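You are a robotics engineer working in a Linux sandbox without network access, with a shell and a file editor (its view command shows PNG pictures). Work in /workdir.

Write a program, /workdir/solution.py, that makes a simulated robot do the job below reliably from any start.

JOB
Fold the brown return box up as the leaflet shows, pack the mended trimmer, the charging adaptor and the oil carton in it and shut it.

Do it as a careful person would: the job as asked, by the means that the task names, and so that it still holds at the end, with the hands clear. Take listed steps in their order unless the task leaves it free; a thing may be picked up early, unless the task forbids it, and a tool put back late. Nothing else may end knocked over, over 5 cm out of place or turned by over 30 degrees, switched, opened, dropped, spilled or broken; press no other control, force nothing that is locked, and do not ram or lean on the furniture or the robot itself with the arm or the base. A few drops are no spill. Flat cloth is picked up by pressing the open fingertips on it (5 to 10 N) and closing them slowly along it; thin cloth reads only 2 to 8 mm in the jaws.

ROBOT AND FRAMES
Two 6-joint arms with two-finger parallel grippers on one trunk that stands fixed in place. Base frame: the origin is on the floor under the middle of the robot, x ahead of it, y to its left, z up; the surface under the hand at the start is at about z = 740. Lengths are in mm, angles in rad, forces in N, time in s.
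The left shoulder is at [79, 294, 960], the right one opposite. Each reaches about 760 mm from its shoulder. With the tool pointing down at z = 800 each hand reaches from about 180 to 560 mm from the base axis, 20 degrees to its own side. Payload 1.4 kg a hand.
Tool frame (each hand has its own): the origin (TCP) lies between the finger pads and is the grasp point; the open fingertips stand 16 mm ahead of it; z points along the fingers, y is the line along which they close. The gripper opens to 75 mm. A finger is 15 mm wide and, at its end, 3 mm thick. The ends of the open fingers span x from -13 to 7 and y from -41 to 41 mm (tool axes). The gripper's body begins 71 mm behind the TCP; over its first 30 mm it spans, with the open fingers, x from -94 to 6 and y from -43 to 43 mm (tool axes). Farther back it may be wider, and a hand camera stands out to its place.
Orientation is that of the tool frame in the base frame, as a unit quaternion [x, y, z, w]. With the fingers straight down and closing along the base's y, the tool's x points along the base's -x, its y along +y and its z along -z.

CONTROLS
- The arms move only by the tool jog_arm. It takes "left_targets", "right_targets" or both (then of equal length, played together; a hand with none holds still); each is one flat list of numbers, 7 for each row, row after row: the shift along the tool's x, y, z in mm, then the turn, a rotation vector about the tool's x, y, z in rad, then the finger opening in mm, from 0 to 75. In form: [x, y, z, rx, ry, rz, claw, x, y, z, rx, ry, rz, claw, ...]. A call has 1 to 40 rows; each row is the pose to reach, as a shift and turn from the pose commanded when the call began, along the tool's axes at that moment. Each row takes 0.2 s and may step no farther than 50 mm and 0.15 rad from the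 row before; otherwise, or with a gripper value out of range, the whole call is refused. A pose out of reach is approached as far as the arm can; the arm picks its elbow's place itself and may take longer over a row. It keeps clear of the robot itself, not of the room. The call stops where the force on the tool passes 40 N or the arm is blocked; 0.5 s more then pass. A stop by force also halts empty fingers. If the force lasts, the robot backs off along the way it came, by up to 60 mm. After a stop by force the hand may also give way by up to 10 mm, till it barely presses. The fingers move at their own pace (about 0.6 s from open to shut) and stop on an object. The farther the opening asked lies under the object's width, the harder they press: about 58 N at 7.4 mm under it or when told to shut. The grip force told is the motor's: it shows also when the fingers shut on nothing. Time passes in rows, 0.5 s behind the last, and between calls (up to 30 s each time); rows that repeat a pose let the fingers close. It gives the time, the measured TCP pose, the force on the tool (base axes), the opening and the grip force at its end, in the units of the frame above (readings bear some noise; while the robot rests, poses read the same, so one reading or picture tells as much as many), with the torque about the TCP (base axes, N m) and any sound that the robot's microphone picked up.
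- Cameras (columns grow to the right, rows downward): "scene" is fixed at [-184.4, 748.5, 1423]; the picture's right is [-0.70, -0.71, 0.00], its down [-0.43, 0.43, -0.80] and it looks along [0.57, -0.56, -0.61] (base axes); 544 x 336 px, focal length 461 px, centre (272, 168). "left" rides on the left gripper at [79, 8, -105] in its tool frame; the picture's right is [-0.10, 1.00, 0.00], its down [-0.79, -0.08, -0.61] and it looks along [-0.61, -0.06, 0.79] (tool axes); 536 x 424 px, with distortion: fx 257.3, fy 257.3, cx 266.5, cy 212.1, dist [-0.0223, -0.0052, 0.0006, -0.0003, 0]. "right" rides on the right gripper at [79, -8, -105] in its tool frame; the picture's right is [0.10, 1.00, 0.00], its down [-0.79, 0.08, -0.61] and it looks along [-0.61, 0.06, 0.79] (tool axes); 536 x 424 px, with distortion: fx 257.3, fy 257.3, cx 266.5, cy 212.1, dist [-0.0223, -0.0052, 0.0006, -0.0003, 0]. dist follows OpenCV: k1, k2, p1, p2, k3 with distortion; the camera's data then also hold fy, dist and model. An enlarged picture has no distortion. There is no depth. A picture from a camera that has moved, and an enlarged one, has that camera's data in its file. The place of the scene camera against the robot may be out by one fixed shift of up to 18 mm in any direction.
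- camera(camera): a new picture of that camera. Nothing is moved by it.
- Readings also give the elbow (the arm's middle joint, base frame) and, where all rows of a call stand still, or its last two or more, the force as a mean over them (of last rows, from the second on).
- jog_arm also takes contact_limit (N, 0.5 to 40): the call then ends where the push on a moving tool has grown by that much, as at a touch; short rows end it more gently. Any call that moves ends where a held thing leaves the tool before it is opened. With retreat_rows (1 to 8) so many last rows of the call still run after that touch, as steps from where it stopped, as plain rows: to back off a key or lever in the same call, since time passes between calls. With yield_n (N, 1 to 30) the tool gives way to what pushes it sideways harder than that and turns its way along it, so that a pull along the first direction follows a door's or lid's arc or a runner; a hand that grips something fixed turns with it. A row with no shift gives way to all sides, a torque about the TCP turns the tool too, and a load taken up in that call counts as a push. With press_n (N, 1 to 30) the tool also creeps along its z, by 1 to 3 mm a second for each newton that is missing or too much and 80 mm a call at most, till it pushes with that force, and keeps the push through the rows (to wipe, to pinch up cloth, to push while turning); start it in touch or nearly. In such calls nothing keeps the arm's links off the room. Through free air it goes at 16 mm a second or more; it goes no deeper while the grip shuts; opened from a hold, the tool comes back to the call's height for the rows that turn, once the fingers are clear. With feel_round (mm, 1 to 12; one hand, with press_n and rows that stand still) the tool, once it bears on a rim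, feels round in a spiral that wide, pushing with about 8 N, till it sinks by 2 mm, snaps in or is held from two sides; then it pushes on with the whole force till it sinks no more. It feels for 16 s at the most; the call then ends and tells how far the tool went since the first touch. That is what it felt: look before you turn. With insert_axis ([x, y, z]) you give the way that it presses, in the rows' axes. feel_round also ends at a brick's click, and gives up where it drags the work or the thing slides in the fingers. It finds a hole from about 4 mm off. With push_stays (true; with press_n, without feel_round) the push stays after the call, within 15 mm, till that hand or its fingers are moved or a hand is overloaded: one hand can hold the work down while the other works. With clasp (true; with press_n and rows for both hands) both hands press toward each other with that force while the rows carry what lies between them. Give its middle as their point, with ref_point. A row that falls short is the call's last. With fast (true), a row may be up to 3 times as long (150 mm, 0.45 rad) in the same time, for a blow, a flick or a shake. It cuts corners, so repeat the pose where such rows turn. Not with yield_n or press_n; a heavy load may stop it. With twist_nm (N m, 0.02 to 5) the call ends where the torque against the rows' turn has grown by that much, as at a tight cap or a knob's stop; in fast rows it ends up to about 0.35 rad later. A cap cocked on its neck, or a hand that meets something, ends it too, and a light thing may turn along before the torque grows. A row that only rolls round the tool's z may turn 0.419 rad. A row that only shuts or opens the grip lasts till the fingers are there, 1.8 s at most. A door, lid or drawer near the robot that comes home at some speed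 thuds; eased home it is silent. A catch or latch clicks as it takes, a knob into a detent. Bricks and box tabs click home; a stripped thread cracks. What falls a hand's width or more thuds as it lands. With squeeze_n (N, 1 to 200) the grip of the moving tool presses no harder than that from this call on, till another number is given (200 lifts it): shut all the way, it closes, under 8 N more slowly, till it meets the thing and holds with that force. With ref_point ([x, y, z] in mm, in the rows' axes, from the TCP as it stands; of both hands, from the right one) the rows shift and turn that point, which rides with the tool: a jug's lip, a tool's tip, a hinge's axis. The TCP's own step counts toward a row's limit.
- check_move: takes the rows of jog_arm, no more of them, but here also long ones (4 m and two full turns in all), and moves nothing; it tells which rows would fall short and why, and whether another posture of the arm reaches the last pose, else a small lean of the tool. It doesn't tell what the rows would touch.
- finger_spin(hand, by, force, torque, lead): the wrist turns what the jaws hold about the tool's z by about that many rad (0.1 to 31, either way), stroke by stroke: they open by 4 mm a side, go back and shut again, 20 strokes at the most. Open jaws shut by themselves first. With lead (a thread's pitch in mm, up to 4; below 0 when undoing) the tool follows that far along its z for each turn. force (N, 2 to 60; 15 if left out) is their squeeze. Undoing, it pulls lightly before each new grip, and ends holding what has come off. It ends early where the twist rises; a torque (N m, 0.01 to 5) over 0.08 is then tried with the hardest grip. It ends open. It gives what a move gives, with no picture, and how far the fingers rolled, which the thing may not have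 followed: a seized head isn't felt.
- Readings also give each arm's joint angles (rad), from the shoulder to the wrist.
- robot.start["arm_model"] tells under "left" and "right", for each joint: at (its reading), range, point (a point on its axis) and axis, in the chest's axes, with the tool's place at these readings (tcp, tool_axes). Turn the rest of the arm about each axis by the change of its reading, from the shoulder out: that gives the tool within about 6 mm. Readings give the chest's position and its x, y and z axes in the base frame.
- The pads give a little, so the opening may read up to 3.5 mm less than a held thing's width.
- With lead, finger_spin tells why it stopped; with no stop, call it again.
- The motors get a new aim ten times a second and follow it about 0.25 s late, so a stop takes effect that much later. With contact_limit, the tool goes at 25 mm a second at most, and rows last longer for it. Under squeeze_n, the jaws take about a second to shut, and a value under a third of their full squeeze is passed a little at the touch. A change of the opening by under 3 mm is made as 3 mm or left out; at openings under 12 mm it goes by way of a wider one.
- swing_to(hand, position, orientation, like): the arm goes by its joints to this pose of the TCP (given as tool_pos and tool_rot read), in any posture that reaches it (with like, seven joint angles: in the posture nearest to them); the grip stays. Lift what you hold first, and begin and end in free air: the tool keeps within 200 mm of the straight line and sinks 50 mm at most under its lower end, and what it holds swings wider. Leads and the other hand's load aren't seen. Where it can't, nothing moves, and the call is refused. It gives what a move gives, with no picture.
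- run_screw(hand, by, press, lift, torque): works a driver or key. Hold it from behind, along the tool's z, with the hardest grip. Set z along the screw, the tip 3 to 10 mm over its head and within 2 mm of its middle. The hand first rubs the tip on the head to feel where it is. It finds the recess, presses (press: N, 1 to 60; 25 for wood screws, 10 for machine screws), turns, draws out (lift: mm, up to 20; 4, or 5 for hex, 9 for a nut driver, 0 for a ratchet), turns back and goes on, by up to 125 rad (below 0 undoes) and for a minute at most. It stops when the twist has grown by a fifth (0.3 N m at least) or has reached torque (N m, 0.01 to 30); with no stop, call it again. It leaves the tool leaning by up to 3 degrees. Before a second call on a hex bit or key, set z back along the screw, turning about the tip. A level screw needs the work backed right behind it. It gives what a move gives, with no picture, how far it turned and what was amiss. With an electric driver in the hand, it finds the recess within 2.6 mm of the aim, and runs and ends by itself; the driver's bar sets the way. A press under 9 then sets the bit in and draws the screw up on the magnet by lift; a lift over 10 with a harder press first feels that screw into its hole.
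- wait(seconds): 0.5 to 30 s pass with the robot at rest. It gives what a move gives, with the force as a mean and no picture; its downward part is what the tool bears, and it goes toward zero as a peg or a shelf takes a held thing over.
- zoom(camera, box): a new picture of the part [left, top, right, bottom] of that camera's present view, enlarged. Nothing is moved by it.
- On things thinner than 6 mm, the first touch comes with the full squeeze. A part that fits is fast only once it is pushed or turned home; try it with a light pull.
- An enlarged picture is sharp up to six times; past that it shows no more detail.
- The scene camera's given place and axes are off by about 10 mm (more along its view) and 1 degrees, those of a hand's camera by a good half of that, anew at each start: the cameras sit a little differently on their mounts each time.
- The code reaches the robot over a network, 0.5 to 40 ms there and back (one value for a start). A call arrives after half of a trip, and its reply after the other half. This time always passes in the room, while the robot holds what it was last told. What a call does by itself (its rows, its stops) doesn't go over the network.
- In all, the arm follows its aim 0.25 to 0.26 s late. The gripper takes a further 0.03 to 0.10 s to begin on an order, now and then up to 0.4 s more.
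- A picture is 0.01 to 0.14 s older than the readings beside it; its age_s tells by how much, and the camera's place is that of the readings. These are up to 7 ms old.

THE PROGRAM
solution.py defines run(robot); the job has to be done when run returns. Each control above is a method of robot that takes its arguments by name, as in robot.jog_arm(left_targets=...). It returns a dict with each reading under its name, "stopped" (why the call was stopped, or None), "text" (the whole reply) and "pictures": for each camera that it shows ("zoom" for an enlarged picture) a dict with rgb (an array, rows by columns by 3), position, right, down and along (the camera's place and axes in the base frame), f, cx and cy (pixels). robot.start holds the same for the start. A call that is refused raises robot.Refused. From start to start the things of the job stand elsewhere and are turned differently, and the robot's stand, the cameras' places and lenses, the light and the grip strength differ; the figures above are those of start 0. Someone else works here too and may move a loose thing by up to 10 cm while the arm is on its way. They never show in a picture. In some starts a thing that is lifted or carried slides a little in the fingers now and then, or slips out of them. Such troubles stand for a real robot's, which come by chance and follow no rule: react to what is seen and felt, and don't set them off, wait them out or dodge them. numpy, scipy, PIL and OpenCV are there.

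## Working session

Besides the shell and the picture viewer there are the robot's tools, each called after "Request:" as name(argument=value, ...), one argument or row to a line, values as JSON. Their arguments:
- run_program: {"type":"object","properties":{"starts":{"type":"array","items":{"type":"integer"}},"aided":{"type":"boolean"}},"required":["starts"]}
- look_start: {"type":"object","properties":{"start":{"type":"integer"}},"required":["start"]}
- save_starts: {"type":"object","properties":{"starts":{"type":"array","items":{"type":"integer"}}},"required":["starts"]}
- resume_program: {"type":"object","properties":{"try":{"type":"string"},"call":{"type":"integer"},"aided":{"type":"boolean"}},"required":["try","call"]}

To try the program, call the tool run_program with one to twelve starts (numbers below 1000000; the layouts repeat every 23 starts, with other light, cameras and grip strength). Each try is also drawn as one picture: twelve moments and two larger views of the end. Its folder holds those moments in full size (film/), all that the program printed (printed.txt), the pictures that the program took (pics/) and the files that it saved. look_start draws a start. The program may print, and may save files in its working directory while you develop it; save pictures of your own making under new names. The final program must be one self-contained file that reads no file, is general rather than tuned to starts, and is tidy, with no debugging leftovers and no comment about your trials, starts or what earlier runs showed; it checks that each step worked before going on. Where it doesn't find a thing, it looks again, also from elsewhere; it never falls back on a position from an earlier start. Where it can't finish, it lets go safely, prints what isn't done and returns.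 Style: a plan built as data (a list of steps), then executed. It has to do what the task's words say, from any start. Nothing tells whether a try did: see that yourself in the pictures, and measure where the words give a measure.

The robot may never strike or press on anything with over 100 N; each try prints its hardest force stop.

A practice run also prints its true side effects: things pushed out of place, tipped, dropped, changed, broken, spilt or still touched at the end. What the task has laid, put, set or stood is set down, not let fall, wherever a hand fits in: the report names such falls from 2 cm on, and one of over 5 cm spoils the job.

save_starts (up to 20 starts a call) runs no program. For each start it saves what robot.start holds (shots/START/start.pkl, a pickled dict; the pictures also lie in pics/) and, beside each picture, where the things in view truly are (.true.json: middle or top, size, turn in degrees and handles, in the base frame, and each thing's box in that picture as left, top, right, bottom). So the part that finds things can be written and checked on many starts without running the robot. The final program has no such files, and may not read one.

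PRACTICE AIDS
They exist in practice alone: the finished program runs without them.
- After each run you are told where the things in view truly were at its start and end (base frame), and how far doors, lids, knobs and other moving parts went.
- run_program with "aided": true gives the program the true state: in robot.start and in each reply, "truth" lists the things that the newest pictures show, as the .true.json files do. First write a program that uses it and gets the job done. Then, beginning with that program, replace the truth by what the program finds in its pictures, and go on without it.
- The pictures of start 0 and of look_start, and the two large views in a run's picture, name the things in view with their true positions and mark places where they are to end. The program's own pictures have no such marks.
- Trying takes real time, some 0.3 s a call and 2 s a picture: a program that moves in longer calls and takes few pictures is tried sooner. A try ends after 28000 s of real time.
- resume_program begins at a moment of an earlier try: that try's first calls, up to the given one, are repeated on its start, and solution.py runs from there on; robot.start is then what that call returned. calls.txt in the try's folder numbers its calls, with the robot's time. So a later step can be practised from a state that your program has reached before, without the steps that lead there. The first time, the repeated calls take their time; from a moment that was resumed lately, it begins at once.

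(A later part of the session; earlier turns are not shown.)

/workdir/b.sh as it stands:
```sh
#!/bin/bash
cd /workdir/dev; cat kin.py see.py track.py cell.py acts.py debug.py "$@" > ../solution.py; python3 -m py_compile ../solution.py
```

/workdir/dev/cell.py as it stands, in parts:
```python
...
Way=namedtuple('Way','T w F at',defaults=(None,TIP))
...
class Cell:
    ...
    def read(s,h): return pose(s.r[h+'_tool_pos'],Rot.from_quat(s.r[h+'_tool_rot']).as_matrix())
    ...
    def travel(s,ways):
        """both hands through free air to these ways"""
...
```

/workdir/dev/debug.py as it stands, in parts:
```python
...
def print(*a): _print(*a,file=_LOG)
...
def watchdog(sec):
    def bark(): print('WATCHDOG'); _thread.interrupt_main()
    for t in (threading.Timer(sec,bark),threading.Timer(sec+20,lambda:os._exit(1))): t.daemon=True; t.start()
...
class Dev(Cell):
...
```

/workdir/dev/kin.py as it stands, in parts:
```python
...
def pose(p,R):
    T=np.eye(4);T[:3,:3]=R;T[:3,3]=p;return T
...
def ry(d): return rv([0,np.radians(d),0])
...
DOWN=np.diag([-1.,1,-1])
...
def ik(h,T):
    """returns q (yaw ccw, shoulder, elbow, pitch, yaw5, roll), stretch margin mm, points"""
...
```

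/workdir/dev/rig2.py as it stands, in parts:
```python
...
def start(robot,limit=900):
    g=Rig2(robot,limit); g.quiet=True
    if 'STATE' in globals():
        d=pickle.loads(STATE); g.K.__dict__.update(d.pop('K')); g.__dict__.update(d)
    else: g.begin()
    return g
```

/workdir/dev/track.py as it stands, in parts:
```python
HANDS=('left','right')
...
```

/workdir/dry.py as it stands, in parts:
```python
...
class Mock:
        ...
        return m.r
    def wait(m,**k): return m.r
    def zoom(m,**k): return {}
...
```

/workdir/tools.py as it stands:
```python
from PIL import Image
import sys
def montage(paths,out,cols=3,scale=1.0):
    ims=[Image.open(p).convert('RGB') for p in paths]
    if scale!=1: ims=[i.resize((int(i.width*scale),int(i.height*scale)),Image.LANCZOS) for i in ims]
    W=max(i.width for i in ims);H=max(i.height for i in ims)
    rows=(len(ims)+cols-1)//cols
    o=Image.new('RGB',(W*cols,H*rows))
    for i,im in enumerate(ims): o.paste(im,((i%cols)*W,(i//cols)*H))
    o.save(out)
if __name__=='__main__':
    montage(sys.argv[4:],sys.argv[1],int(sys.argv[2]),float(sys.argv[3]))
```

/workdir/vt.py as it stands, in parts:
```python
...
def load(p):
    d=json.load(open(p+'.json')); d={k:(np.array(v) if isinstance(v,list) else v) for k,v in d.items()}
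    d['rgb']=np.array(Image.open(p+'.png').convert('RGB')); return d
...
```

View /workdir/tmp/a.png

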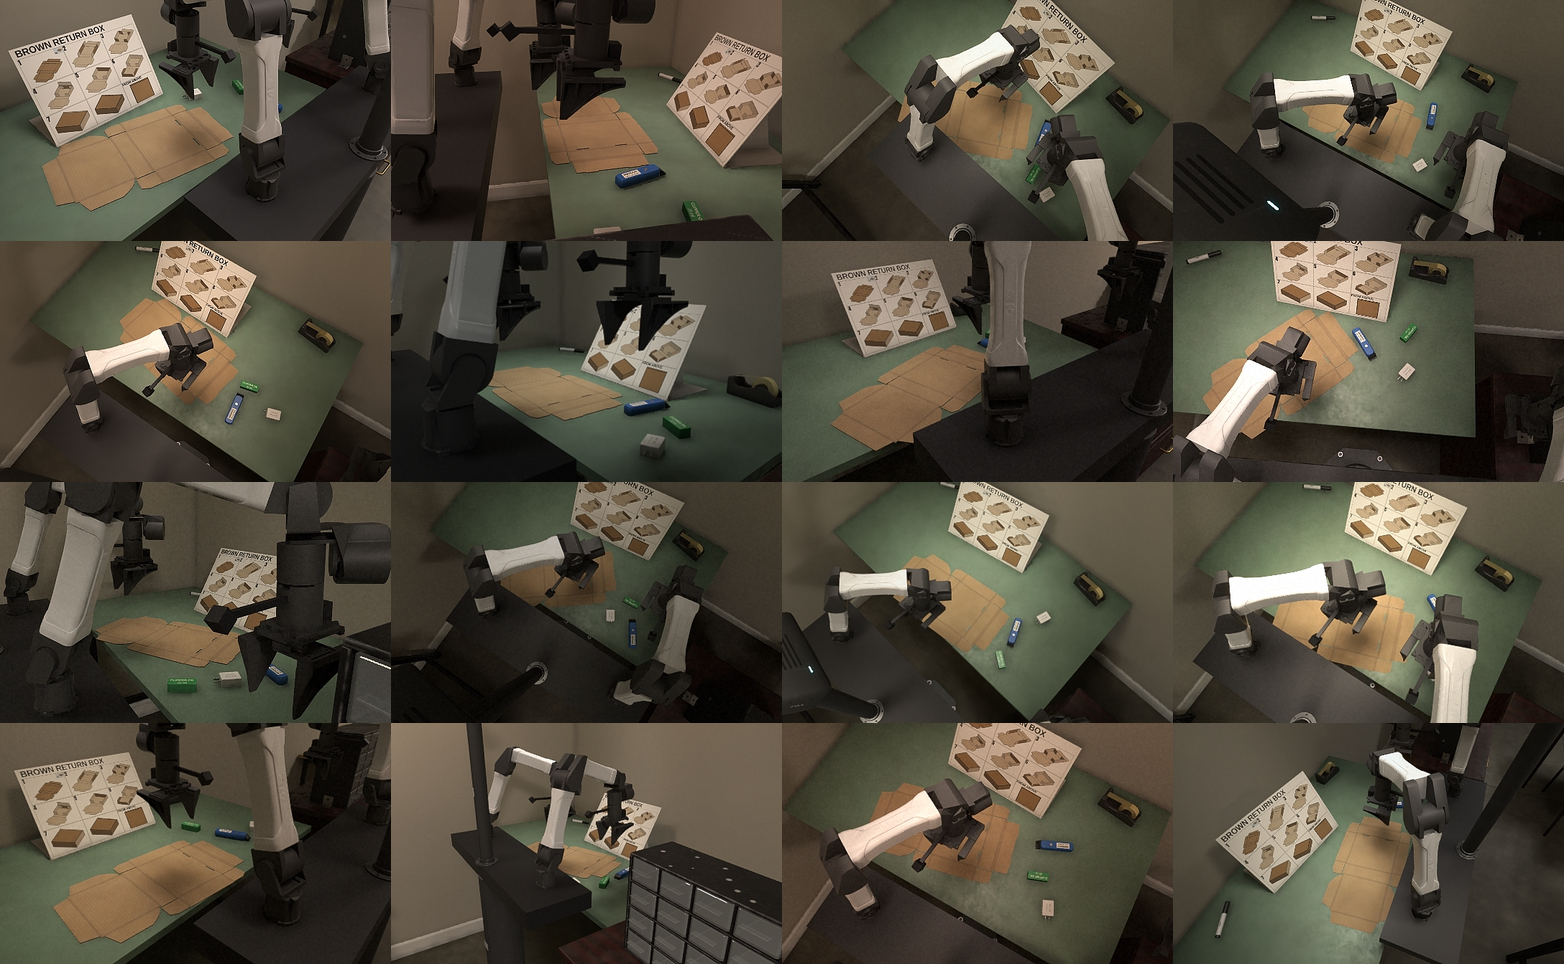

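```bash
cd /workdir; for d in runs/013_start3 runs/013_start9 runs/012_start4 runs/014_start4; do ls -l --time-style=full-iso $d $d/pics | awk '{print $7}' | cut -c1-8 | sort | sed -n '3p;$p' | tr '\n' ' '; echo $d; done; tail -1 runs/013_start3/calls.txt runs/013_start9/calls.txt; grep -h leaflet -r shots/*/pics/*.true.json | head -2 | cut -c1-100; python3 - <<'E'
import pickle,glob
for f in sorted(glob.glob('/workdir/runs/06*/state_*.pkl')):
    T=pickle.load(open(f,'rb')).get('T',{})
    if 'leaflet' in T: print(T['leaflet']); break
E
python3 tools.py tmp/a.png 4 .72 $(for s in 0 2 8 10 12 16; do echo shots/$s/pics/000_left.png shots/$s/pics/000_right.png; done)
```

```text
 04:02:12 runs/013_start3
 04:02:01 runs/013_start9
 03:56:23 runs/012_start4
 11:52:31 runs/014_start4
{'name': 'leaflet', 'centre': [753.0, 137.0, 873.0], 'size': [420.0, 193.0, 265.0], 'yaw': -100.0, 'tilt': 0, 'foot_top_z': [740.0, 1005.0]}tail: option used in invalid context -- 1
```

View /workdir/tmp/a.png

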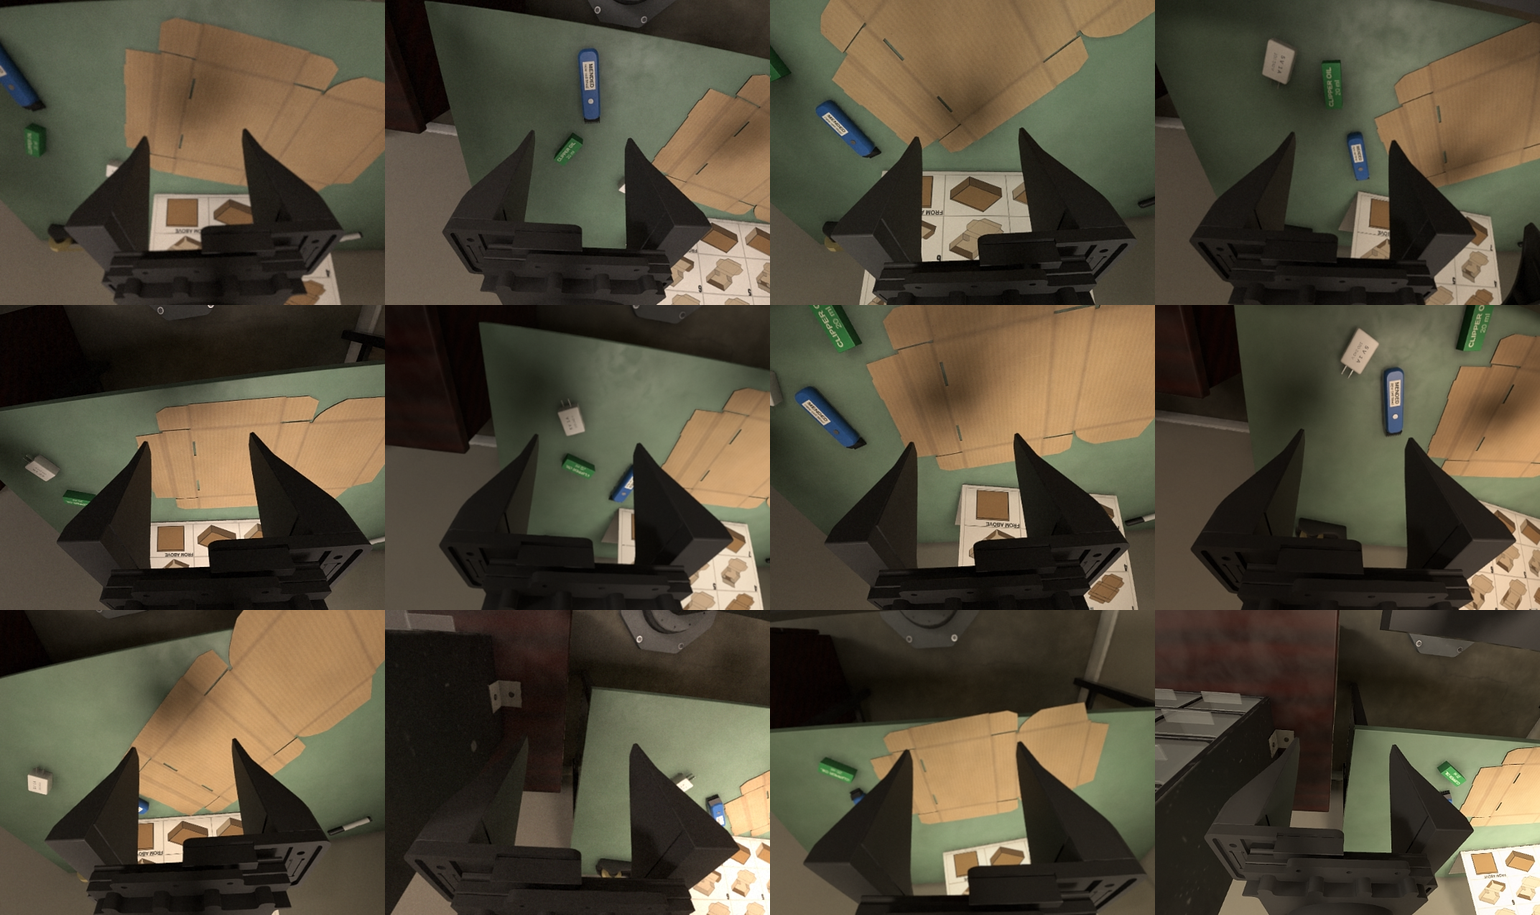

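```bash
cd /workdir; python3 - <<'E'
import pickle,numpy as np
for s in range(23):
    r=pickle.load(open(f'shots/{s}/start.pkl','rb')); print(s,np.round(r['left_tool_pos']),np.round(r['right_tool_pos']),end=' | ' if s%2==0 else '\n')
exec(open('dev/kin.py').read())
for p,t in (((300,200,1000),0),((400,170,1020),24),((300,200,1030),8)): print(np.degrees(ik('left',pose(p,DOWN@ry(-t)))[0]).round(),(DOWN@ry(-t))[:,2])
E
cat > dev/e34.py <<'E'
def run(robot):
    watchdog(300); c=Dev(robot); out=[]; t0=time.time(); print('start',t0)
    for (x,z,t),yl,yr in (((300,260,0),200,-190),((410,270,24),170,-170)):
        c.travel({'left':Way(pose([x,yl,z],DOWN@ry(-t)),75),'right':Way(pose([x,yr,z],DOWN@ry(-t)),75)}); c.r=robot.wait(seconds=.5)
        for h in HANDS:
            r=robot.camera(camera=h); out.append((h,{k:v for k,v in r.items() if k!='text'}))
    pickle.dump(out,open('survey.pkl','wb')); print('end',time.time())
E
./b.sh e34.py; sed -i 's/    def wait(m,\*\*k): return m.r/    def wait(m,**k): return m.r\n    def camera(m,**k): return m.r/' dry.py; for s in 12 16 0; do timeout 100 python3 dry.py $s | tail -3; done
```

```text
0 [338. 204. 953.] [ 314. -116.  972.] | 1 [272.  28. 953.] [ 316. -239.  994.]
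2 [370. 240. 950.] [269. -41. 951.] | 3 [273.  17. 952.] [ 379. -316.  950.]
4 [267.  60. 988.] [ 336. -206.  951.] | 5 [270.  37. 952.] [ 266. -291.  972.]
6 [269.  44. 989.] [ 315. -238.  951.] | 7 [310. 120. 984.] [ 342. -507.  950.]
8 [272.  30. 952.] [ 345. -325.  972.] | 9 [ 252.   97. 1003.] [ 243. -485.  986.]
10 [273.  22. 952.] [ 294. -321.  979.] | 11 [308. 126. 951.] [ 270. -453.  950.]
12 [344. 197. 952.] [ 280. -435.  995.] | 13 [326.  76. 951.] [ 232. -494.  988.]
14 [321.  88. 952.] [ 285. -568.  952.] | 15 [324.  75. 952.] [ 379. -250.  950.]
16 [ 264.   75. 1008.] [ 246. -479.  990.] | 17 [268.  50. 977.] [ 302. -141. 1005.]
18 [ 266.   66. 1000.] [ 357. -261.  972.] | 19 [270.  42. 996.] [ 272. -193. 1025.]
20 [377. 254. 950.] [ 279. -444.  950.] | 21 [272.  35. 952.] [ 369. -247.  950.]
22 [ 300.  146. 1017.] [ 340. -510.  952.] | [-19.   6.  93.  80.  90. -19.] [ 0.  0. -1.]
[-23.   9.  86.  62.  99. -21.] [ 0.40673664  0.         -0.91354546]
[-21.   0.  92.  80.  93. -21.] [ 0.1391731   0.         -0.99026807]
start 1798221980.8708007
end 1798221981.0063815
dry ok 2
start 1798221981.7307994
end 1798221981.8821344
dry ok 2
start 1798221982.3876839
end 1798221982.438915
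dry ok 2
```

Request:
run_program(
  starts=[0,2,7,8,10,11,12,14,15,16,19,20],
  aided=true,
)

```text
start 0: the program ran to its end; ended at 5 s after 8 calls; force stops 0; side effects: none; picture: runs/064_start0/film.png
truly, at the start (base frame, mm): brown return box middle [436.0, 260.0, 741.0], turned -12.0 degrees; mended trimmer middle [333.0, -117.0, 752.0], turned 14.0 degrees; brown return box inside top [436.0, 261.0, 743.0], turned -12.0 degrees; charging adaptor middle [552.0, 30.0, 752.0], turned 70.0 degrees; oil carton middle [469.0, -142.0, 752.0], turned 152.0 degrees; brown return box left front ear middle [288.0, 177.0, 741.0], turned to -0.0 degrees (shut 90.0, open 0.0); brown return box left side middle [312.0, 287.0, 741.0], turned to 0.0 degrees (shut 90.0, open 0.0); brown return box front wall middle [412.0, 150.0, 741.0], turned to -0.0 degrees (shut 90.0, open 0.0); brown return box wall top middle [406.0, 122.0, 741.0], turned to 0.0 degrees (shut 90.0, open 0.0); brown return box inner wall middle [399.0, 94.0, 741.0], turned to 0.0 degrees (shut 90.0, open 0.0); brown return box left back ear middle [336.0, 396.0, 741.0], turned to 0.0 degrees (shut 90.0, open 0.0); brown return box back wall middle [460.0, 369.0, 741.0], turned to 0.0 degrees (shut 90.0, open 0.0); brown return box right front ear middle [536.0, 122.0, 742.0], turned to -0.0 degrees (shut 90.0, open 0.0); brown return box right side middle [560.0, 232.0, 741.0], turned to -0.0 degrees (shut 90.0, open 0.0); brown return box right back ear middle [584.0, 341.0, 741.0], turned to 0.0 degrees (shut 90.0, open 0.0); brown return box left lid wing middle [370.0, 502.0, 741.0], turned to 0.0 degrees (shut 90.0, open 0.0)
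truly, at the end (base frame, mm): brown return box middle [436.0, 260.0, 741.0], turned -12.0 degrees; mended trimmer middle [333.0, -117.0, 752.0], turned 14.0 degrees; brown return box inside top [436.0, 261.0, 743.0], turned -12.0 degrees; charging adaptor middle [552.0, 30.0, 752.0], turned 70.0 degrees; oil carton middle [469.0, -142.0, 752.0], turned 152.0 degrees; brown return box front wall middle [412.0, 150.0, 741.0], turned to -0.0 degrees (shut 90.0, open 0.0); brown return box wall top middle [406.0, 122.0, 741.0], turned to 0.0 degrees (shut 90.0, open 0.0); brown return box inner wall middle [399.0, 94.0, 741.0], turned to 0.0 degrees (shut 90.0, open 0.0); brown return box left front ear middle [288.0, 177.0, 741.0], turned to -0.0 degrees (shut 90.0, open 0.0); brown return box right front ear middle [536.0, 122.0, 742.0], turned to -0.0 degrees (shut 90.0, open 0.0); brown return box left side middle [312.0, 287.0, 741.0], turned to 0.0 degrees (shut 90.0, open 0.0); brown return box right side middle [560.0, 232.0, 741.0], turned to -0.0 degrees (shut 90.0, open 0.0); brown return box back wall middle [460.0, 369.0, 741.0], turned to 0.0 degrees (shut 90.0, open 0.0); brown return box left back ear middle [336.0, 396.0, 741.0], turned to 0.0 degrees (shut 90.0, open 0.0); brown return box right back ear middle [584.0, 341.0, 741.0], turned to 0.0 degrees (shut 90.0, open 0.0); leaflet middle [731.0, 304.0, 873.0], turned -89.0 degrees
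truly, parts that move: brown return box left front ear turns from 90 (shut) to 0 (open) degrees: -0 at the start, -0 to -0 on the way, -0 at the end; brown return box left side turns from 90 (shut) to 0 (open) degrees: 0 at the start, 0 to 0 on the way, 0 at the end; brown return box front wall turns from 90 (shut) to 0 (open) degrees: -0 at the start, -0 to -0 on the way, -0 at the end; brown return box wall top turns from 90 (shut) to 0 (open) degrees: 0 at the start, 0 to 0 on the way, 0 at the end; brown return box inner wall turns from 90 (shut) to 0 (open) degrees: 0 at the start, 0 to 0 on the way, 0 at the end; brown return box left back ear turns from 90 (shut) to 0 (open) degrees: 0 at the start, 0 to 0 on the way, 0 at the end; brown return box back wall turns from 90 (shut) to 0 (open) degrees: 0 at the start, 0 to 0 on the way, 0 at the end; brown return box right front ear turns from 90 (shut) to 0 (open) degrees: -0 at the start, -0 to -0 on the way, -0 at the end

start 2: the program ran to its end; ended at 6 s after 8 calls; force stops 0; side effects: none; picture: runs/064_start2/film.png
truly, at the start (base frame, mm): brown return box middle [324.0, 239.0, 741.0], turned 31.0 degrees; mended trimmer middle [432.0, 9.0, 752.0], turned 18.0 degrees; brown return box inside top [323.0, 241.0, 743.0], turned 31.0 degrees; charging adaptor middle [265.0, -142.0, 752.0], turned -18.0 degrees; oil carton middle [284.0, -58.0, 752.0], turned -171.0 degrees; brown return box right side middle [434.0, 304.0, 741.0], turned to 0.0 degrees (shut 90.0, open 0.0); brown return box front wall middle [381.0, 142.0, 741.0], turned to -0.0 degrees (shut 90.0, open 0.0); brown return box left front ear middle [272.0, 78.0, 741.0], turned to -0.0 degrees (shut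 90.0, open 0.0); brown return box right front ear middle [491.0, 207.0, 741.0], turned to -0.0 degrees (shut 90.0, open 0.0); brown return box wall top middle [396.0, 117.0, 741.0], turned to -0.0 degrees (shut 90.0, open 0.0); brown return box back wall middle [267.0, 336.0, 741.0], turned to -0.0 degrees (shut 90.0, open 0.0); brown return box inner wall middle [410.0, 93.0, 741.0], turned to -0.0 degrees (shut 90.0, open 0.0); brown return box right back ear middle [377.0, 400.0, 741.0], turned to 0.0 degrees (shut 90.0, open 0.0); brown return box left side middle [215.0, 175.0, 741.0], turned to 0.0 degrees (shut 90.0, open 0.0); brown return box left back ear middle [158.0, 271.0, 741.0], turned to 0.0 degrees (shut 90.0, open 0.0); brown return box lid middle [213.0, 428.0, 741.0], turned to -0.0 degrees (shut 90.0, open 0.0)
truly, at the end (base frame, mm): brown return box middle [324.0, 239.0, 741.0], turned 31.0 degrees; mended trimmer middle [432.0, 9.0, 752.0], turned 18.0 degrees; brown return box inside top [323.0, 241.0, 743.0], turned 31.0 degrees; charging adaptor middle [265.0, -142.0, 752.0], turned -18.0 degrees; oil carton middle [284.0, -58.0, 752.0], turned -171.0 degrees; brown return box front wall middle [381.0, 142.0, 741.0], turned to -0.0 degrees (shut 90.0, open 0.0); brown return box wall top middle [396.0, 117.0, 741.0], turned to -0.0 degrees (shut 90.0, open 0.0); brown return box inner wall middle [410.0, 93.0, 741.0], turned to -0.0 degrees (shut 90.0, open 0.0); brown return box right front ear middle [491.0, 207.0, 741.0], turned to -0.0 degrees (shut 90.0, open 0.0); brown return box right side middle [434.0, 304.0, 741.0], turned to 0.0 degrees (shut 90.0, open 0.0); brown return box left front ear middle [272.0, 78.0, 741.0],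 turned to -0.0 degrees (shut 90.0, open 0.0); leaflet middle [673.0, 215.0, 873.0], turned -100.0 degrees; brown return box left side middle [215.0, 175.0, 741.0], turned to 0.0 degrees (shut 90.0, open 0.0); brown return box back wall middle [267.0, 336.0, 741.0], turned to -0.0 degrees (shut 90.0, open 0.0); brown return box left back ear middle [158.0, 271.0, 741.0], turned to 0.0 degrees (shut 90.0, open 0.0); brown return box lid middle [213.0, 428.0, 741.0], turned to -0.0 degrees (shut 90.0, open 0.0)
truly, parts that move: brown return box right side turns from 90 (shut) to 0 (open) degrees: 0 at the start, 0 to 0 on the way, 0 at the end; brown return box front wall turns from 90 (shut) to 0 (open) degrees: -0 at the start, -0 to -0 on the way, -0 at the end; brown return box left front ear turns from 90 (shut) to 0 (open) degrees: -0 at the start, -0 to -0 on the way, -0 at the end; brown return box right front ear turns from 90 (shut) to 0 (open) degrees: -0 at the start, -0 to -0 on the way, -0 at the end; brown return box wall top turns from 90 (shut) to 0 (open) degrees: -0 at the start, -0 to -0 on the way, -0 at the end; brown return box back wall turns from 90 (shut) to 0 (open) degrees: -0 at the start, -0 to -0 on the way, -0 at the end; brown return box inner wall turns from 90 (shut) to 0 (open) degrees: -0 at the start, -0 to -0 on the way, -0 at the end; brown return box right back ear turns from 90 (shut) to 0 (open) degrees: 0 at the start, 0 to 0 on the way, 0 at the end

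start 7: the program ran to its end; ended at 7 s after 8 calls; force stops 0; side effects: none; picture: runs/064_start7/film.png
truly, at the start (base frame, mm): brown return box middle [480.0, 190.0, 741.0], turned -10.0 degrees; mended trimmer middle [396.0, -81.0, 752.0], turned 8.0 degrees; brown return box inside top [480.0, 192.0, 743.0], turned -10.0 degrees; charging adaptor middle [456.0, -210.0, 752.0], turned 108.0 degrees; oil carton middle [506.0, -86.0, 752.0], turned -77.0 degrees; brown return box left front ear middle [336.0, 100.0, 741.0], turned to -0.0 degrees (shut 90.0, open 0.0); brown return box left side middle [354.0, 211.0, 741.0], turned to 0.0 degrees (shut 90.0, open 0.0); brown return box front wall middle [461.0, 79.0, 741.0], turned to -0.0 degrees (shut 90.0, open 0.0); brown return box wall top middle [456.0, 51.0, 741.0], turned to -0.0 degrees (shut 90.0, open 0.0); brown return box inner wall middle [452.0, 23.0, 741.0], turned to -0.0 degrees (shut 90.0, open 0.0); brown return box left back ear middle [373.0, 321.0, 741.0], turned to 0.0 degrees (shut 90.0, open 0.0); brown return box back wall middle [498.0, 301.0, 741.0], turned to -0.0 degrees (shut 90.0, open 0.0); brown return box right front ear middle [586.0, 58.0, 741.0], turned to -0.0 degrees (shut 90.0, open 0.0); brown return box right side middle [605.0, 169.0, 741.0], turned to 0.0 degrees (shut 90.0, open 0.0); brown return box left lid wing middle [401.0, 429.0, 741.0], turned to 0.0 degrees (shut 90.0, open 0.0); brown return box lid middle [516.0, 406.0, 741.0], turned to 0.0 degrees (shut 90.0, open 0.0)
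truly, at the end (base frame, mm): brown return box middle [480.0, 190.0, 741.0], turned -10.0 degrees; mended trimmer middle [396.0, -81.0, 752.0], turned 8.0 degrees; brown return box inside top [480.0, 192.0, 743.0], turned -10.0 degrees; charging adaptor middle [456.0, -210.0, 752.0], turned 108.0 degrees; oil carton middle [506.0, -86.0, 752.0], turned -77.0 degrees; brown return box left side middle [354.0, 211.0, 741.0], turned to 0.0 degrees (shut 90.0, open 0.0); brown return box left front ear middle [336.0, 100.0, 741.0], turned to -0.0 degrees (shut 90.0, open 0.0); brown return box front wall middle [461.0, 79.0, 741.0], turned to -0.0 degrees (shut 90.0, open 0.0); brown return box wall top middle [456.0, 51.0, 741.0], turned to -0.0 degrees (shut 90.0, open 0.0); brown return box left back ear middle [373.0, 321.0, 741.0], turned to 0.0 degrees (shut 90.0, open 0.0); brown return box inner wall middle [452.0, 23.0, 741.0], turned to -0.0 degrees (shut 90.0, open 0.0); brown return box back wall middle [498.0, 301.0, 741.0], turned to -0.0 degrees (shut 90.0, open 0.0); brown return box right side middle [605.0, 169.0, 741.0], turned to 0.0 degrees (shut 90.0, open 0.0); brown return box right front ear middle [586.0, 58.0, 741.0], turned to -0.0 degrees (shut 90.0, open 0.0); brown return box right back ear middle [623.0, 279.0, 741.0], turned to 0.0 degrees (shut 90.0, open 0.0); brown return box left lid wing middle [401.0, 429.0, 741.0], turned to 0.0 degrees (shut 90.0, open 0.0)
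truly, parts that move: brown return box left front ear turns from 90 (shut) to 0 (open) degrees: -0 at the start, -0 to -0 on the way, -0 at the end; brown return box left side turns from 90 (shut) to 0 (open) degrees: 0 at the start, 0 to 0 on the way, 0 at the end; brown return box front wall turns from 90 (shut) to 0 (open) degrees: -0 at the start, -0 to -0 on the way, -0 at the end; brown return box wall top turns from 90 (shut) to 0 (open) degrees: -0 at the start, -0 to -0 on the way, -0 at the end; brown return box inner wall turns from 90 (shut) to 0 (open) degrees: -0 at the start, -0 to -0 on the way, -0 at the end; brown return box left back ear turns from 90 (shut) to 0 (open) degrees: 0 at the start, 0 to 0 on the way, 0 at the end; brown return box back wall turns from 90 (shut) to 0 (open) degrees: -0 at the start, -0 to -0 on the way, -0 at the end; brown return box right front ear turns from 90 (shut) to 0 (open) degrees: -0 at the start, -0 to -0 on the way, -0 at the end

start 8: the program ran to its end; ended at 6 s after 8 calls; force stops 0; side effects: none; picture: runs/064_start8/film.png
truly, at the start (base frame, mm): brown return box middle [477.0, 83.0, 741.0], turned -2.0 degrees; mended trimmer middle [581.0, -183.0, 752.0], turned -12.0 degrees; brown return box inside top [477.0, 85.0, 743.0], turned -2.0 degrees; charging adaptor middle [417.0, -340.0, 752.0], turned -156.0 degrees; oil carton middle [537.0, -309.0, 752.0], turned -112.0 degrees; brown return box left front ear middle [346.0, -25.0, 741.0], turned to -0.0 degrees (shut 90.0, open 0.0); brown return box left side middle [349.0, 88.0, 741.0], turned to 0.0 degrees (shut 90.0, open 0.0); brown return box left back ear middle [353.0, 199.0, 741.0], turned to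 0.0 degrees (shut 90.0, open 0.0); brown return box front wall middle [473.0, -29.0, 741.0], turned to -0.0 degrees (shut 90.0, open 0.0); brown return box wall top middle [472.0, -58.0, 741.0], turned to -0.0 degrees (shut 90.0, open 0.0); brown return box inner wall middle [471.0, -86.0, 741.0], turned to -0.0 degrees (shut 90.0, open 0.0); brown return box back wall middle [480.0, 196.0, 741.0], turned to -0.0 degrees (shut 90.0, open 0.0); brown return box left lid wing middle [367.0, 310.0, 741.0], turned to 0.0 degrees (shut 90.0, open 0.0); brown return box right front ear middle [600.0, -33.0, 741.0], turned to -0.0 degrees (shut 90.0, open 0.0); brown return box right side middle [604.0, 79.0, 741.0], turned to 0.0 degrees (shut 90.0, open 0.0); brown return box lid middle [484.0, 303.0, 741.0], turned to 0.0 degrees (shut 90.0, open 0.0)
truly, at the end (base frame, mm): brown return box middle [477.0, 83.0, 741.0], turned -2.0 degrees; mended trimmer middle [581.0, -183.0, 752.0], turned -12.0 degrees; brown return box inside top [477.0, 85.0, 743.0], turned -2.0 degrees; charging adaptor middle [417.0, -340.0, 752.0], turned -156.0 degrees; oil carton middle [537.0, -309.0, 752.0], turned -112.0 degrees; brown return box left back ear middle [353.0, 199.0, 741.0], turned to 0.0 degrees (shut 90.0, open 0.0); brown return box back wall middle [480.0, 196.0, 741.0], turned to -0.0 degrees (shut 90.0, open 0.0); brown return box left side middle [349.0, 88.0, 741.0], turned to 0.0 degrees (shut 90.0, open 0.0); brown return box inner wall middle [471.0, -86.0, 741.0], turned to -0.0 degrees (shut 90.0, open 0.0); brown return box wall top middle [472.0, -58.0, 741.0], turned to -0.0 degrees (shut 90.0, open 0.0); brown return box left lid wing middle [367.0,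 310.0, 741.0], turned to 0.0 degrees (shut 90.0, open 0.0); brown return box lid middle [484.0, 303.0, 741.0], turned to 0.0 degrees (shut 90.0, open 0.0); brown return box front wall middle [473.0, -29.0, 741.0], turned to -0.0 degrees (shut 90.0, open 0.0); brown return box left front ear middle [346.0, -25.0, 741.0], turned to -0.0 degrees (shut 90.0, open 0.0); brown return box right back ear middle [607.0, 191.0, 741.0], turned to 0.0 degrees (shut 90.0, open 0.0); brown return box right side middle [604.0, 79.0, 741.0], turned to 0.0 degrees (shut 90.0, open 0.0)
truly, parts that move: brown return box left front ear turns from 90 (shut) to 0 (open) degrees: -0 at the start, -0 to -0 on the way, -0 at the end; brown return box left side turns from 90 (shut) to 0 (open) degrees: 0 at the start, 0 to 0 on the way, 0 at the end; brown return box left back ear turns from 90 (shut) to 0 (open) degrees: 0 at the start, 0 to 0 on the way, 0 at the end; brown return box front wall turns from 90 (shut) to 0 (open) degrees: -0 at the start, -0 to -0 on the way, -0 at the end; brown return box wall top turns from 90 (shut) to 0 (open) degrees: -0 at the start, -0 to -0 on the way, -0 at the end; brown return box inner wall turns from 90 (shut) to 0 (open) degrees: -0 at the start, -0 to -0 on the way, -0 at the end; brown return box back wall turns from 90 (shut) to 0 (open) degrees: -0 at the start, -0 to -0 on the way, -0 at the end; brown return box left lid wing turns from 90 (shut) to 0 (open) degrees: 0 at the start, 0 to 0 on the way, 0 at the end

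start 10: the program ran to its end; ended at 6 s after 8 calls; force stops 0; side effects: none; picture: runs/064_start10/film.png
truly, at the start (base frame, mm): brown return box middle [320.0, 76.0, 741.0], turned 7.0 degrees; mended trimmer middle [332.0, -225.0, 752.0], turned 20.0 degrees; brown return box inside top [320.0, 77.0, 743.0], turned 7.0 degrees; charging adaptor middle [266.0, -310.0, 752.0], turned -21.0 degrees; oil carton middle [188.0, -144.0, 752.0], turned -167.0 degrees; brown return box front wall middle [334.0, -36.0, 741.0], turned to -0.0 degrees (shut 90.0, open 0.0); brown return box left side middle [194.0, 60.0, 741.0], turned to 0.0 degrees (shut 90.0, open 0.0); brown return box left front ear middle [208.0, -51.0, 741.0], turned to -0.0 degrees (shut 90.0, open 0.0); brown return box wall top middle [337.0, -65.0, 741.0], turned to -0.0 degrees (shut 90.0, open 0.0); brown return box inner wall middle [340.0, -93.0, 741.0], turned to -0.0 degrees (shut 90.0, open 0.0); brown return box back wall middle [307.0, 187.0, 741.0], turned to -0.0 degrees (shut 90.0, open 0.0); brown return box left back ear middle [181.0, 171.0, 741.0], turned to 0.0 degrees (shut 90.0, open 0.0); brown return box right side middle [447.0, 91.0, 741.0], turned to 0.0 degrees (shut 90.0, open 0.0); brown return box right front ear middle [460.0, -21.0, 741.0], turned to -0.0 degrees (shut 90.0, open 0.0); brown return box right back ear middle [433.0, 202.0, 741.0], turned to 0.0 degrees (shut 90.0, open 0.0); brown return box lid middle [294.0, 293.0, 741.0], turned to 0.0 degrees (shut 90.0, open 0.0)
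truly, at the end (base frame, mm): brown return box middle [320.0, 76.0, 741.0], turned 7.0 degrees; brown return box inside top [320.0, 77.0, 743.0], turned 7.0 degrees; brown return box right back ear middle [433.0, 202.0, 741.0], turned to 0.0 degrees (shut 90.0, open 0.0); brown return box right side middle [447.0, 91.0, 741.0], turned to 0.0 degrees (shut 90.0, open 0.0); brown return box inner wall middle [340.0, -93.0, 741.0], turned to -0.0 degrees (shut 90.0, open 0.0); brown return box back wall middle [307.0, 187.0, 741.0], turned to -0.0 degrees (shut 90.0, open 0.0); brown return box wall top middle [337.0, -65.0, 741.0], turned to -0.0 degrees (shut 90.0, open 0.0); brown return box right lid wing middle [410.0, 310.0, 741.0], turned to 0.0 degrees (shut 90.0, open 0.0); brown return box front wall middle [334.0, -36.0, 741.0], turned to -0.0 degrees (shut 90.0, open 0.0); brown return box right front ear middle [460.0, -21.0, 741.0], turned to -0.0 degrees (shut 90.0, open 0.0); leaflet middle [670.0, 182.0, 873.0], turned -102.0 degrees; brown return box lid middle [294.0, 293.0, 741.0], turned to 0.0 degrees (shut 90.0, open 0.0); brown return box left back ear middle [181.0, 171.0, 741.0], turned to 0.0 degrees (shut 90.0, open 0.0); brown return box left front ear middle [208.0, -51.0, 741.0], turned to -0.0 degrees (shut 90.0, open 0.0); brown return box left side middle [194.0, 60.0, 741.0], turned to 0.0 degrees (shut 90.0, open 0.0); brown return box left lid wing middle [178.0, 283.0, 741.0], turned to 0.0 degrees (shut 90.0, open 0.0)
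truly, parts that move: brown return box front wall turns from 90 (shut) to 0 (open) degrees: -0 at the start, -0 to -0 on the way, -0 at the end; brown return box left side turns from 90 (shut) to 0 (open) degrees: 0 at the start, 0 to 0 on the way, 0 at the end; brown return box left front ear turns from 90 (shut) to 0 (open) degrees: -0 at the start, -0 to -0 on the way, -0 at the end; brown return box wall top turns from 90 (shut) to 0 (open) degrees: -0 at the start, -0 to -0 on the way, -0 at the end; brown return box inner wall turns from 90 (shut) to 0 (open) degrees: -0 at the start, -0 to -0 on the way, -0 at the end; brown return box back wall turns from 90 (shut) to 0 (open) degrees: -0 at the start, -0 to -0 on the way, -0 at the end; brown return box left back ear turns from 90 (shut) to 0 (open) degrees: 0 at the start, 0 to 0 on the way, 0 at the end; brown return box right side turns from 90 (shut) to 0 (open) degrees: 0 at the start, 0 to 0 on the way, 0 at the end

start 11: the program ran to its end; ended at 7 s after 8 calls; force stops 0; side effects: none; picture: runs/064_start11/film.png
truly, at the start (base frame, mm): brown return box middle [476.0, 181.0, 741.0], turned 21.0 degrees; mended trimmer middle [521.0, -65.0, 752.0], turned 6.0 degrees; brown return box inside top [475.0, 182.0, 743.0], turned 21.0 degrees; charging adaptor middle [495.0, -182.0, 752.0], turned -45.0 degrees; oil carton middle [623.0, -143.0, 752.0], turned -60.0 degrees; brown return box left side middle [357.0, 136.0, 741.0], turned to 0.0 degrees (shut 90.0, open 0.0); brown return box left back ear middle [318.0, 241.0, 741.0], turned to 0.0 degrees (shut 90.0, open 0.0); brown return box left front ear middle [396.0, 31.0, 741.0], turned to -0.0 degrees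 (shut 90.0, open 0.0); brown return box back wall middle [436.0, 286.0, 741.0], turned to -0.0 degrees (shut 90.0, open 0.0); brown return box front wall middle [515.0, 76.0, 741.0], turned to -0.0 degrees (shut 90.0, open 0.0); brown return box left lid wing middle [288.0, 348.0, 741.0], turned to 0.0 degrees (shut 90.0, open 0.0); brown return box wall top middle [525.0, 49.0, 741.0], turned to -0.0 degrees (shut 90.0, open 0.0); brown return box inner wall middle [535.0, 22.0, 741.0], turned to -0.0 degrees (shut 90.0, open 0.0); brown return box lid middle [399.0, 386.0, 741.0], turned to 0.0 degrees (shut 90.0, open 0.0); brown return box right side middle [595.0, 225.0, 741.0], turned to 0.0 degrees (shut 90.0, open 0.0); brown return box right back ear middle [556.0, 330.0, 741.0], turned to 0.0 degrees (shut 90.0, open 0.0)
truly, at the end (base frame, mm): brown return box middle [476.0, 181.0, 741.0], turned 21.0 degrees; mended trimmer middle [521.0, -65.0, 752.0], turned 6.0 degrees; brown return box inside top [475.0, 182.0, 743.0], turned 21.0 degrees; charging adaptor middle [495.0, -182.0, 752.0], turned -45.0 degrees; oil carton middle [623.0, -143.0, 752.0], turned -60.0 degrees; brown return box left side middle [357.0, 136.0, 741.0], turned to 0.0 degrees (shut 90.0, open 0.0); brown return box left back ear middle [318.0, 241.0, 741.0], turned to 0.0 degrees (shut 90.0, open 0.0); brown return box back wall middle [436.0, 286.0, 741.0], turned to -0.0 degrees (shut 90.0, open 0.0); brown return box left front ear middle [396.0, 31.0, 741.0], turned to -0.0 degrees (shut 90.0, open 0.0); brown return box front wall middle [515.0, 76.0, 741.0], turned to -0.0 degrees (shut 90.0, open 0.0); brown return box wall top middle [525.0, 49.0, 741.0], turned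 to -0.0 degrees (shut 90.0, open 0.0); brown return box right side middle [595.0, 225.0, 741.0], turned to 0.0 degrees (shut 90.0, open 0.0); brown return box inner wall middle [535.0, 22.0, 741.0], turned to -0.0 degrees (shut 90.0, open 0.0); brown return box left lid wing middle [288.0, 348.0, 741.0], turned to 0.0 degrees (shut 90.0, open 0.0); brown return box lid middle [399.0, 386.0, 741.0], turned to 0.0 degrees (shut 90.0, open 0.0); brown return box right back ear middle [556.0, 330.0, 741.0], turned to 0.0 degrees (shut 90.0, open 0.0)
truly, parts that move: brown return box left side turns from 90 (shut) to 0 (open) degrees: 0 at the start, 0 to 0 on the way, 0 at the end; brown return box left back ear turns from 90 (shut) to 0 (open) degrees: 0 at the start, 0 to 0 on the way, 0 at the end; brown return box left front ear turns from 90 (shut) to 0 (open) degrees: -0 at the start, -0 to -0 on the way, -0 at the end; brown return box back wall turns from 90 (shut) to 0 (open) degrees: -0 at the start, -0 to -0 on the way, -0 at the end; brown return box front wall turns from 90 (shut) to 0 (open) degrees: -0 at the start, -0 to -0 on the way, -0 at the end; brown return box left lid wing turns from 90 (shut) to 0 (open) degrees: 0 at the start, 0 to 0 on the way, 0 at the end; brown return box wall top turns from 90 (shut) to 0 (open) degrees: -0 at the start, -0 to -0 on the way, -0 at the end; brown return box inner wall turns from 90 (shut) to 0 (open) degrees: -0 at the start, -0 to -0 on the way, -0 at the end

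start 12: the program ran to its end; ended at 6 s after 8 calls; force stops 0; side effects: none; picture: runs/064_start12/film.png
truly, at the start (base frame, mm): brown return box middle [510.0, 237.0, 741.0], turned 41.0 degrees; mended trimmer middle [590.0, 12.0, 752.0], turned -144.0 degrees; brown return box inside top [509.0, 239.0, 743.0], turned 41.0 degrees; charging adaptor middle [488.0, -143.0, 752.0], turned 144.0 degrees; oil carton middle [643.0, -149.0, 752.0], turned 145.0 degrees; brown return box left back ear middle [341.0, 238.0, 741.0], turned to 0.0 degrees (shut 90.0, open 0.0); brown return box left side middle [414.0, 154.0, 741.0], turned to 0.0 degrees (shut 90.0, open 0.0); brown return box left lid wing middle [276.0, 328.0, 741.0], turned to 0.0 degrees (shut 90.0, open 0.0); brown return box back wall middle [436.0, 322.0, 741.0], turned to -0.0 degrees (shut 90.0, open 0.0); brown return box left front ear middle [488.0, 69.0, 741.0], turned to -0.0 degrees (shut 90.0, open 0.0); brown return box lid middle [366.0, 403.0, 741.0], turned to -0.0 degrees (shut 90.0, open 0.0); brown return box front wall middle [584.0, 153.0, 741.0], turned to -0.0 degrees (shut 90.0, open 0.0); brown return box wall top middle [603.0, 131.0, 741.0], turned to -0.0 degrees (shut 90.0, open 0.0); brown return box right back ear middle [532.0, 405.0, 741.0], turned to 0.0 degrees (shut 90.0, open 0.0); brown return box lid flap middle [298.0, 480.0, 741.0], turned to 0.0 degrees (shut 90.0, open 0.0); brown return box right side middle [606.0, 321.0, 741.0], turned to 0.0 degrees (shut 90.0, open 0.0)
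truly, at the end (base frame, mm): brown return box middle [510.0, 237.0, 741.0], turned 41.0 degrees; mended trimmer middle [590.0, 12.0, 752.0], turned -144.0 degrees; brown return box inside top [509.0, 239.0, 743.0], turned 41.0 degrees; charging adaptor middle [488.0, -143.0, 752.0], turned 144.0 degrees; oil carton middle [643.0, -149.0, 752.0], turned 145.0 degrees; brown return box left side middle [414.0, 154.0, 741.0], turned to 0.0 degrees (shut 90.0, open 0.0); brown return box left back ear middle [341.0, 238.0, 741.0], turned to 0.0 degrees (shut 90.0, open 0.0); brown return box left front ear middle [488.0, 69.0, 741.0], turned to -0.0 degrees (shut 90.0, open 0.0); brown return box back wall middle [436.0, 322.0, 741.0], turned to -0.0 degrees (shut 90.0, open 0.0); brown return box front wall middle [584.0, 153.0, 741.0], turned to -0.0 degrees (shut 90.0, open 0.0); brown return box wall top middle [603.0, 131.0, 741.0], turned to -0.0 degrees (shut 90.0, open 0.0); brown return box left lid wing middle [276.0, 328.0, 741.0], turned to 0.0 degrees (shut 90.0, open 0.0); brown return box inner wall middle [622.0, 110.0, 741.0], turned to -0.0 degrees (shut 90.0, open 0.0); brown return box lid middle [366.0, 403.0, 741.0], turned to -0.0 degrees (shut 90.0, open 0.0); brown return box right side middle [606.0, 321.0, 741.0], turned to 0.0 degrees (shut 90.0, open 0.0); brown return box right back ear middle [532.0, 405.0, 741.0], turned to 0.0 degrees (shut 90.0, open 0.0)
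truly, parts that move: brown return box left back ear turns from 90 (shut) to 0 (open) degrees: 0 at the start, 0 to 0 on the way, 0 at the end; brown return box left side turns from 90 (shut) to 0 (open) degrees: 0 at the start, 0 to 0 on the way, 0 at the end; brown return box left lid wing turns from 90 (shut) to 0 (open) degrees: 0 at the start, 0 to 0 on the way, 0 at the end; brown return box back wall turns from 90 (shut) to 0 (open) degrees: -0 at the start, -0 to -0 on the way, -0 at the end; brown return box left front ear turns from 90 (shut) to 0 (open) degrees: -0 at the start, -0 to -0 on the way, -0 at the end; brown return box lid turns from 90 (shut) to 0 (open) degrees: -0 at the start, -0 to -0 on the way, -0 at the end; brown return box front wall turns from 90 (shut) to 0 (open) degrees: -0 at the start, -0 to -0 on the way, -0 at the end; brown return box wall top turns from 90 (shut) to 0 (open) degrees: -0 at the start, -0 to -0 on the way, -0 at the end

start 14: the program ran to its end; ended at 7 s after 8 calls; force stops 0; side effects: none; picture: runs/064_start14/film.png
truly, at the start (base frame, mm): brown return box middle [529.0, 60.0, 741.0], turned 29.0 degrees; mended trimmer middle [603.0, -262.0, 752.0], turned 80.0 degrees; brown return box inside top [528.0, 62.0, 743.0], turned 29.0 degrees; charging adaptor middle [473.0, -240.0, 752.0], turned 155.0 degrees; oil carton middle [362.0, -202.0, 752.0], turned -33.0 degrees; brown return box left back ear middle [364.0, 97.0, 741.0], turned to 0.0 degrees (shut 90.0, open 0.0); brown return box left lid wing middle [320.0, 200.0, 741.0], turned to 0.0 degrees (shut 90.0, open 0.0); brown return box left side middle [417.0, -1.0, 741.0], turned to 0.0 degrees (shut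 90.0, open 0.0); brown return box back wall middle [475.0, 159.0, 741.0], turned to -0.0 degrees (shut 90.0, open 0.0); brown return box lid middle [424.0, 253.0, 741.0], turned to 0.0 degrees (shut 90.0, open 0.0); brown return box left front ear middle [472.0, -99.0, 741.0], turned to -0.0 degrees (shut 90.0, open 0.0); brown return box lid flap middle [374.0, 343.0, 741.0], turned to 0.0 degrees (shut 90.0, open 0.0); brown return box front wall middle [583.0, -38.0, 741.0], turned to -0.0 degrees (shut 90.0, open 0.0); brown return box right back ear middle [587.0, 219.0, 741.0], turned to 0.0 degrees (shut 90.0, open 0.0); brown return box right lid wing middle [525.0, 312.0, 741.0], turned to 0.0 degrees (shut 90.0, open 0.0); brown return box wall top middle [597.0, -63.0, 741.0], turned to -0.0 degrees (shut 90.0, open 0.0)
truly, at the end (base frame, mm): brown return box middle [529.0, 60.0, 741.0], turned 29.0 degrees; mended trimmer middle [603.0, -262.0, 752.0], turned 80.0 degrees; brown return box inside top [528.0, 62.0, 743.0], turned 29.0 degrees; charging adaptor middle [473.0, -240.0, 752.0], turned 155.0 degrees; oil carton middle [362.0, -202.0, 752.0], turned -33.0 degrees; brown return box back wall middle [475.0, 159.0, 741.0], turned to -0.0 degrees (shut 90.0, open 0.0); brown return box lid middle [424.0, 253.0, 741.0], turned to 0.0 degrees (shut 90.0, open 0.0); brown return box left back ear middle [364.0, 97.0, 741.0], turned to 0.0 degrees (shut 90.0, open 0.0); brown return box left lid wing middle [320.0, 200.0, 741.0], turned to 0.0 degrees (shut 90.0, open 0.0); brown return box left front ear middle [472.0, -99.0, 741.0], turned to -0.0 degrees (shut 90.0, open 0.0); brown return box lid flap middle [374.0, 343.0, 741.0], turned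 to 0.0 degrees (shut 90.0, open 0.0); brown return box left side middle [417.0, -1.0, 741.0], turned to 0.0 degrees (shut 90.0, open 0.0); brown return box right lid wing middle [525.0, 312.0, 741.0], turned to 0.0 degrees (shut 90.0, open 0.0); brown return box right back ear middle [587.0, 219.0, 741.0], turned to 0.0 degrees (shut 90.0, open 0.0); brown return box wall top middle [597.0, -63.0, 741.0], turned to -0.0 degrees (shut 90.0, open 0.0); brown return box inner wall middle [610.0, -88.0, 741.0], turned to -0.0 degrees (shut 90.0, open 0.0)
truly, parts that move: brown return box left back ear turns from 90 (shut) to 0 (open) degrees: 0 at the start, 0 to 0 on the way, 0 at the end; brown return box left lid wing turns from 90 (shut) to 0 (open) degrees: 0 at the start, 0 to 0 on the way, 0 at the end; brown return box left side turns from 90 (shut) to 0 (open) degrees: 0 at the start, 0 to 0 on the way, 0 at the end; brown return box back wall turns from 90 (shut) to 0 (open) degrees: -0 at the start, -0 to -0 on the way, -0 at the end; brown return box lid turns from 90 (shut) to 0 (open) degrees: 0 at the start, 0 to 0 on the way, 0 at the end; brown return box left front ear turns from 90 (shut) to 0 (open) degrees: -0 at the start, -0 to -0 on the way, -0 at the end; brown return box lid flap turns from 90 (shut) to 0 (open) degrees: 0 at the start, 0 to 0 on the way, 0 at the end; brown return box front wall turns from 90 (shut) to 0 (open) degrees: -0 at the start, -0 to -0 on the way, -0 at the end

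start 15: the program ran to its end; ended at 5 s after 8 calls; force stops 0; side effects: none; picture: runs/064_start15/film.png
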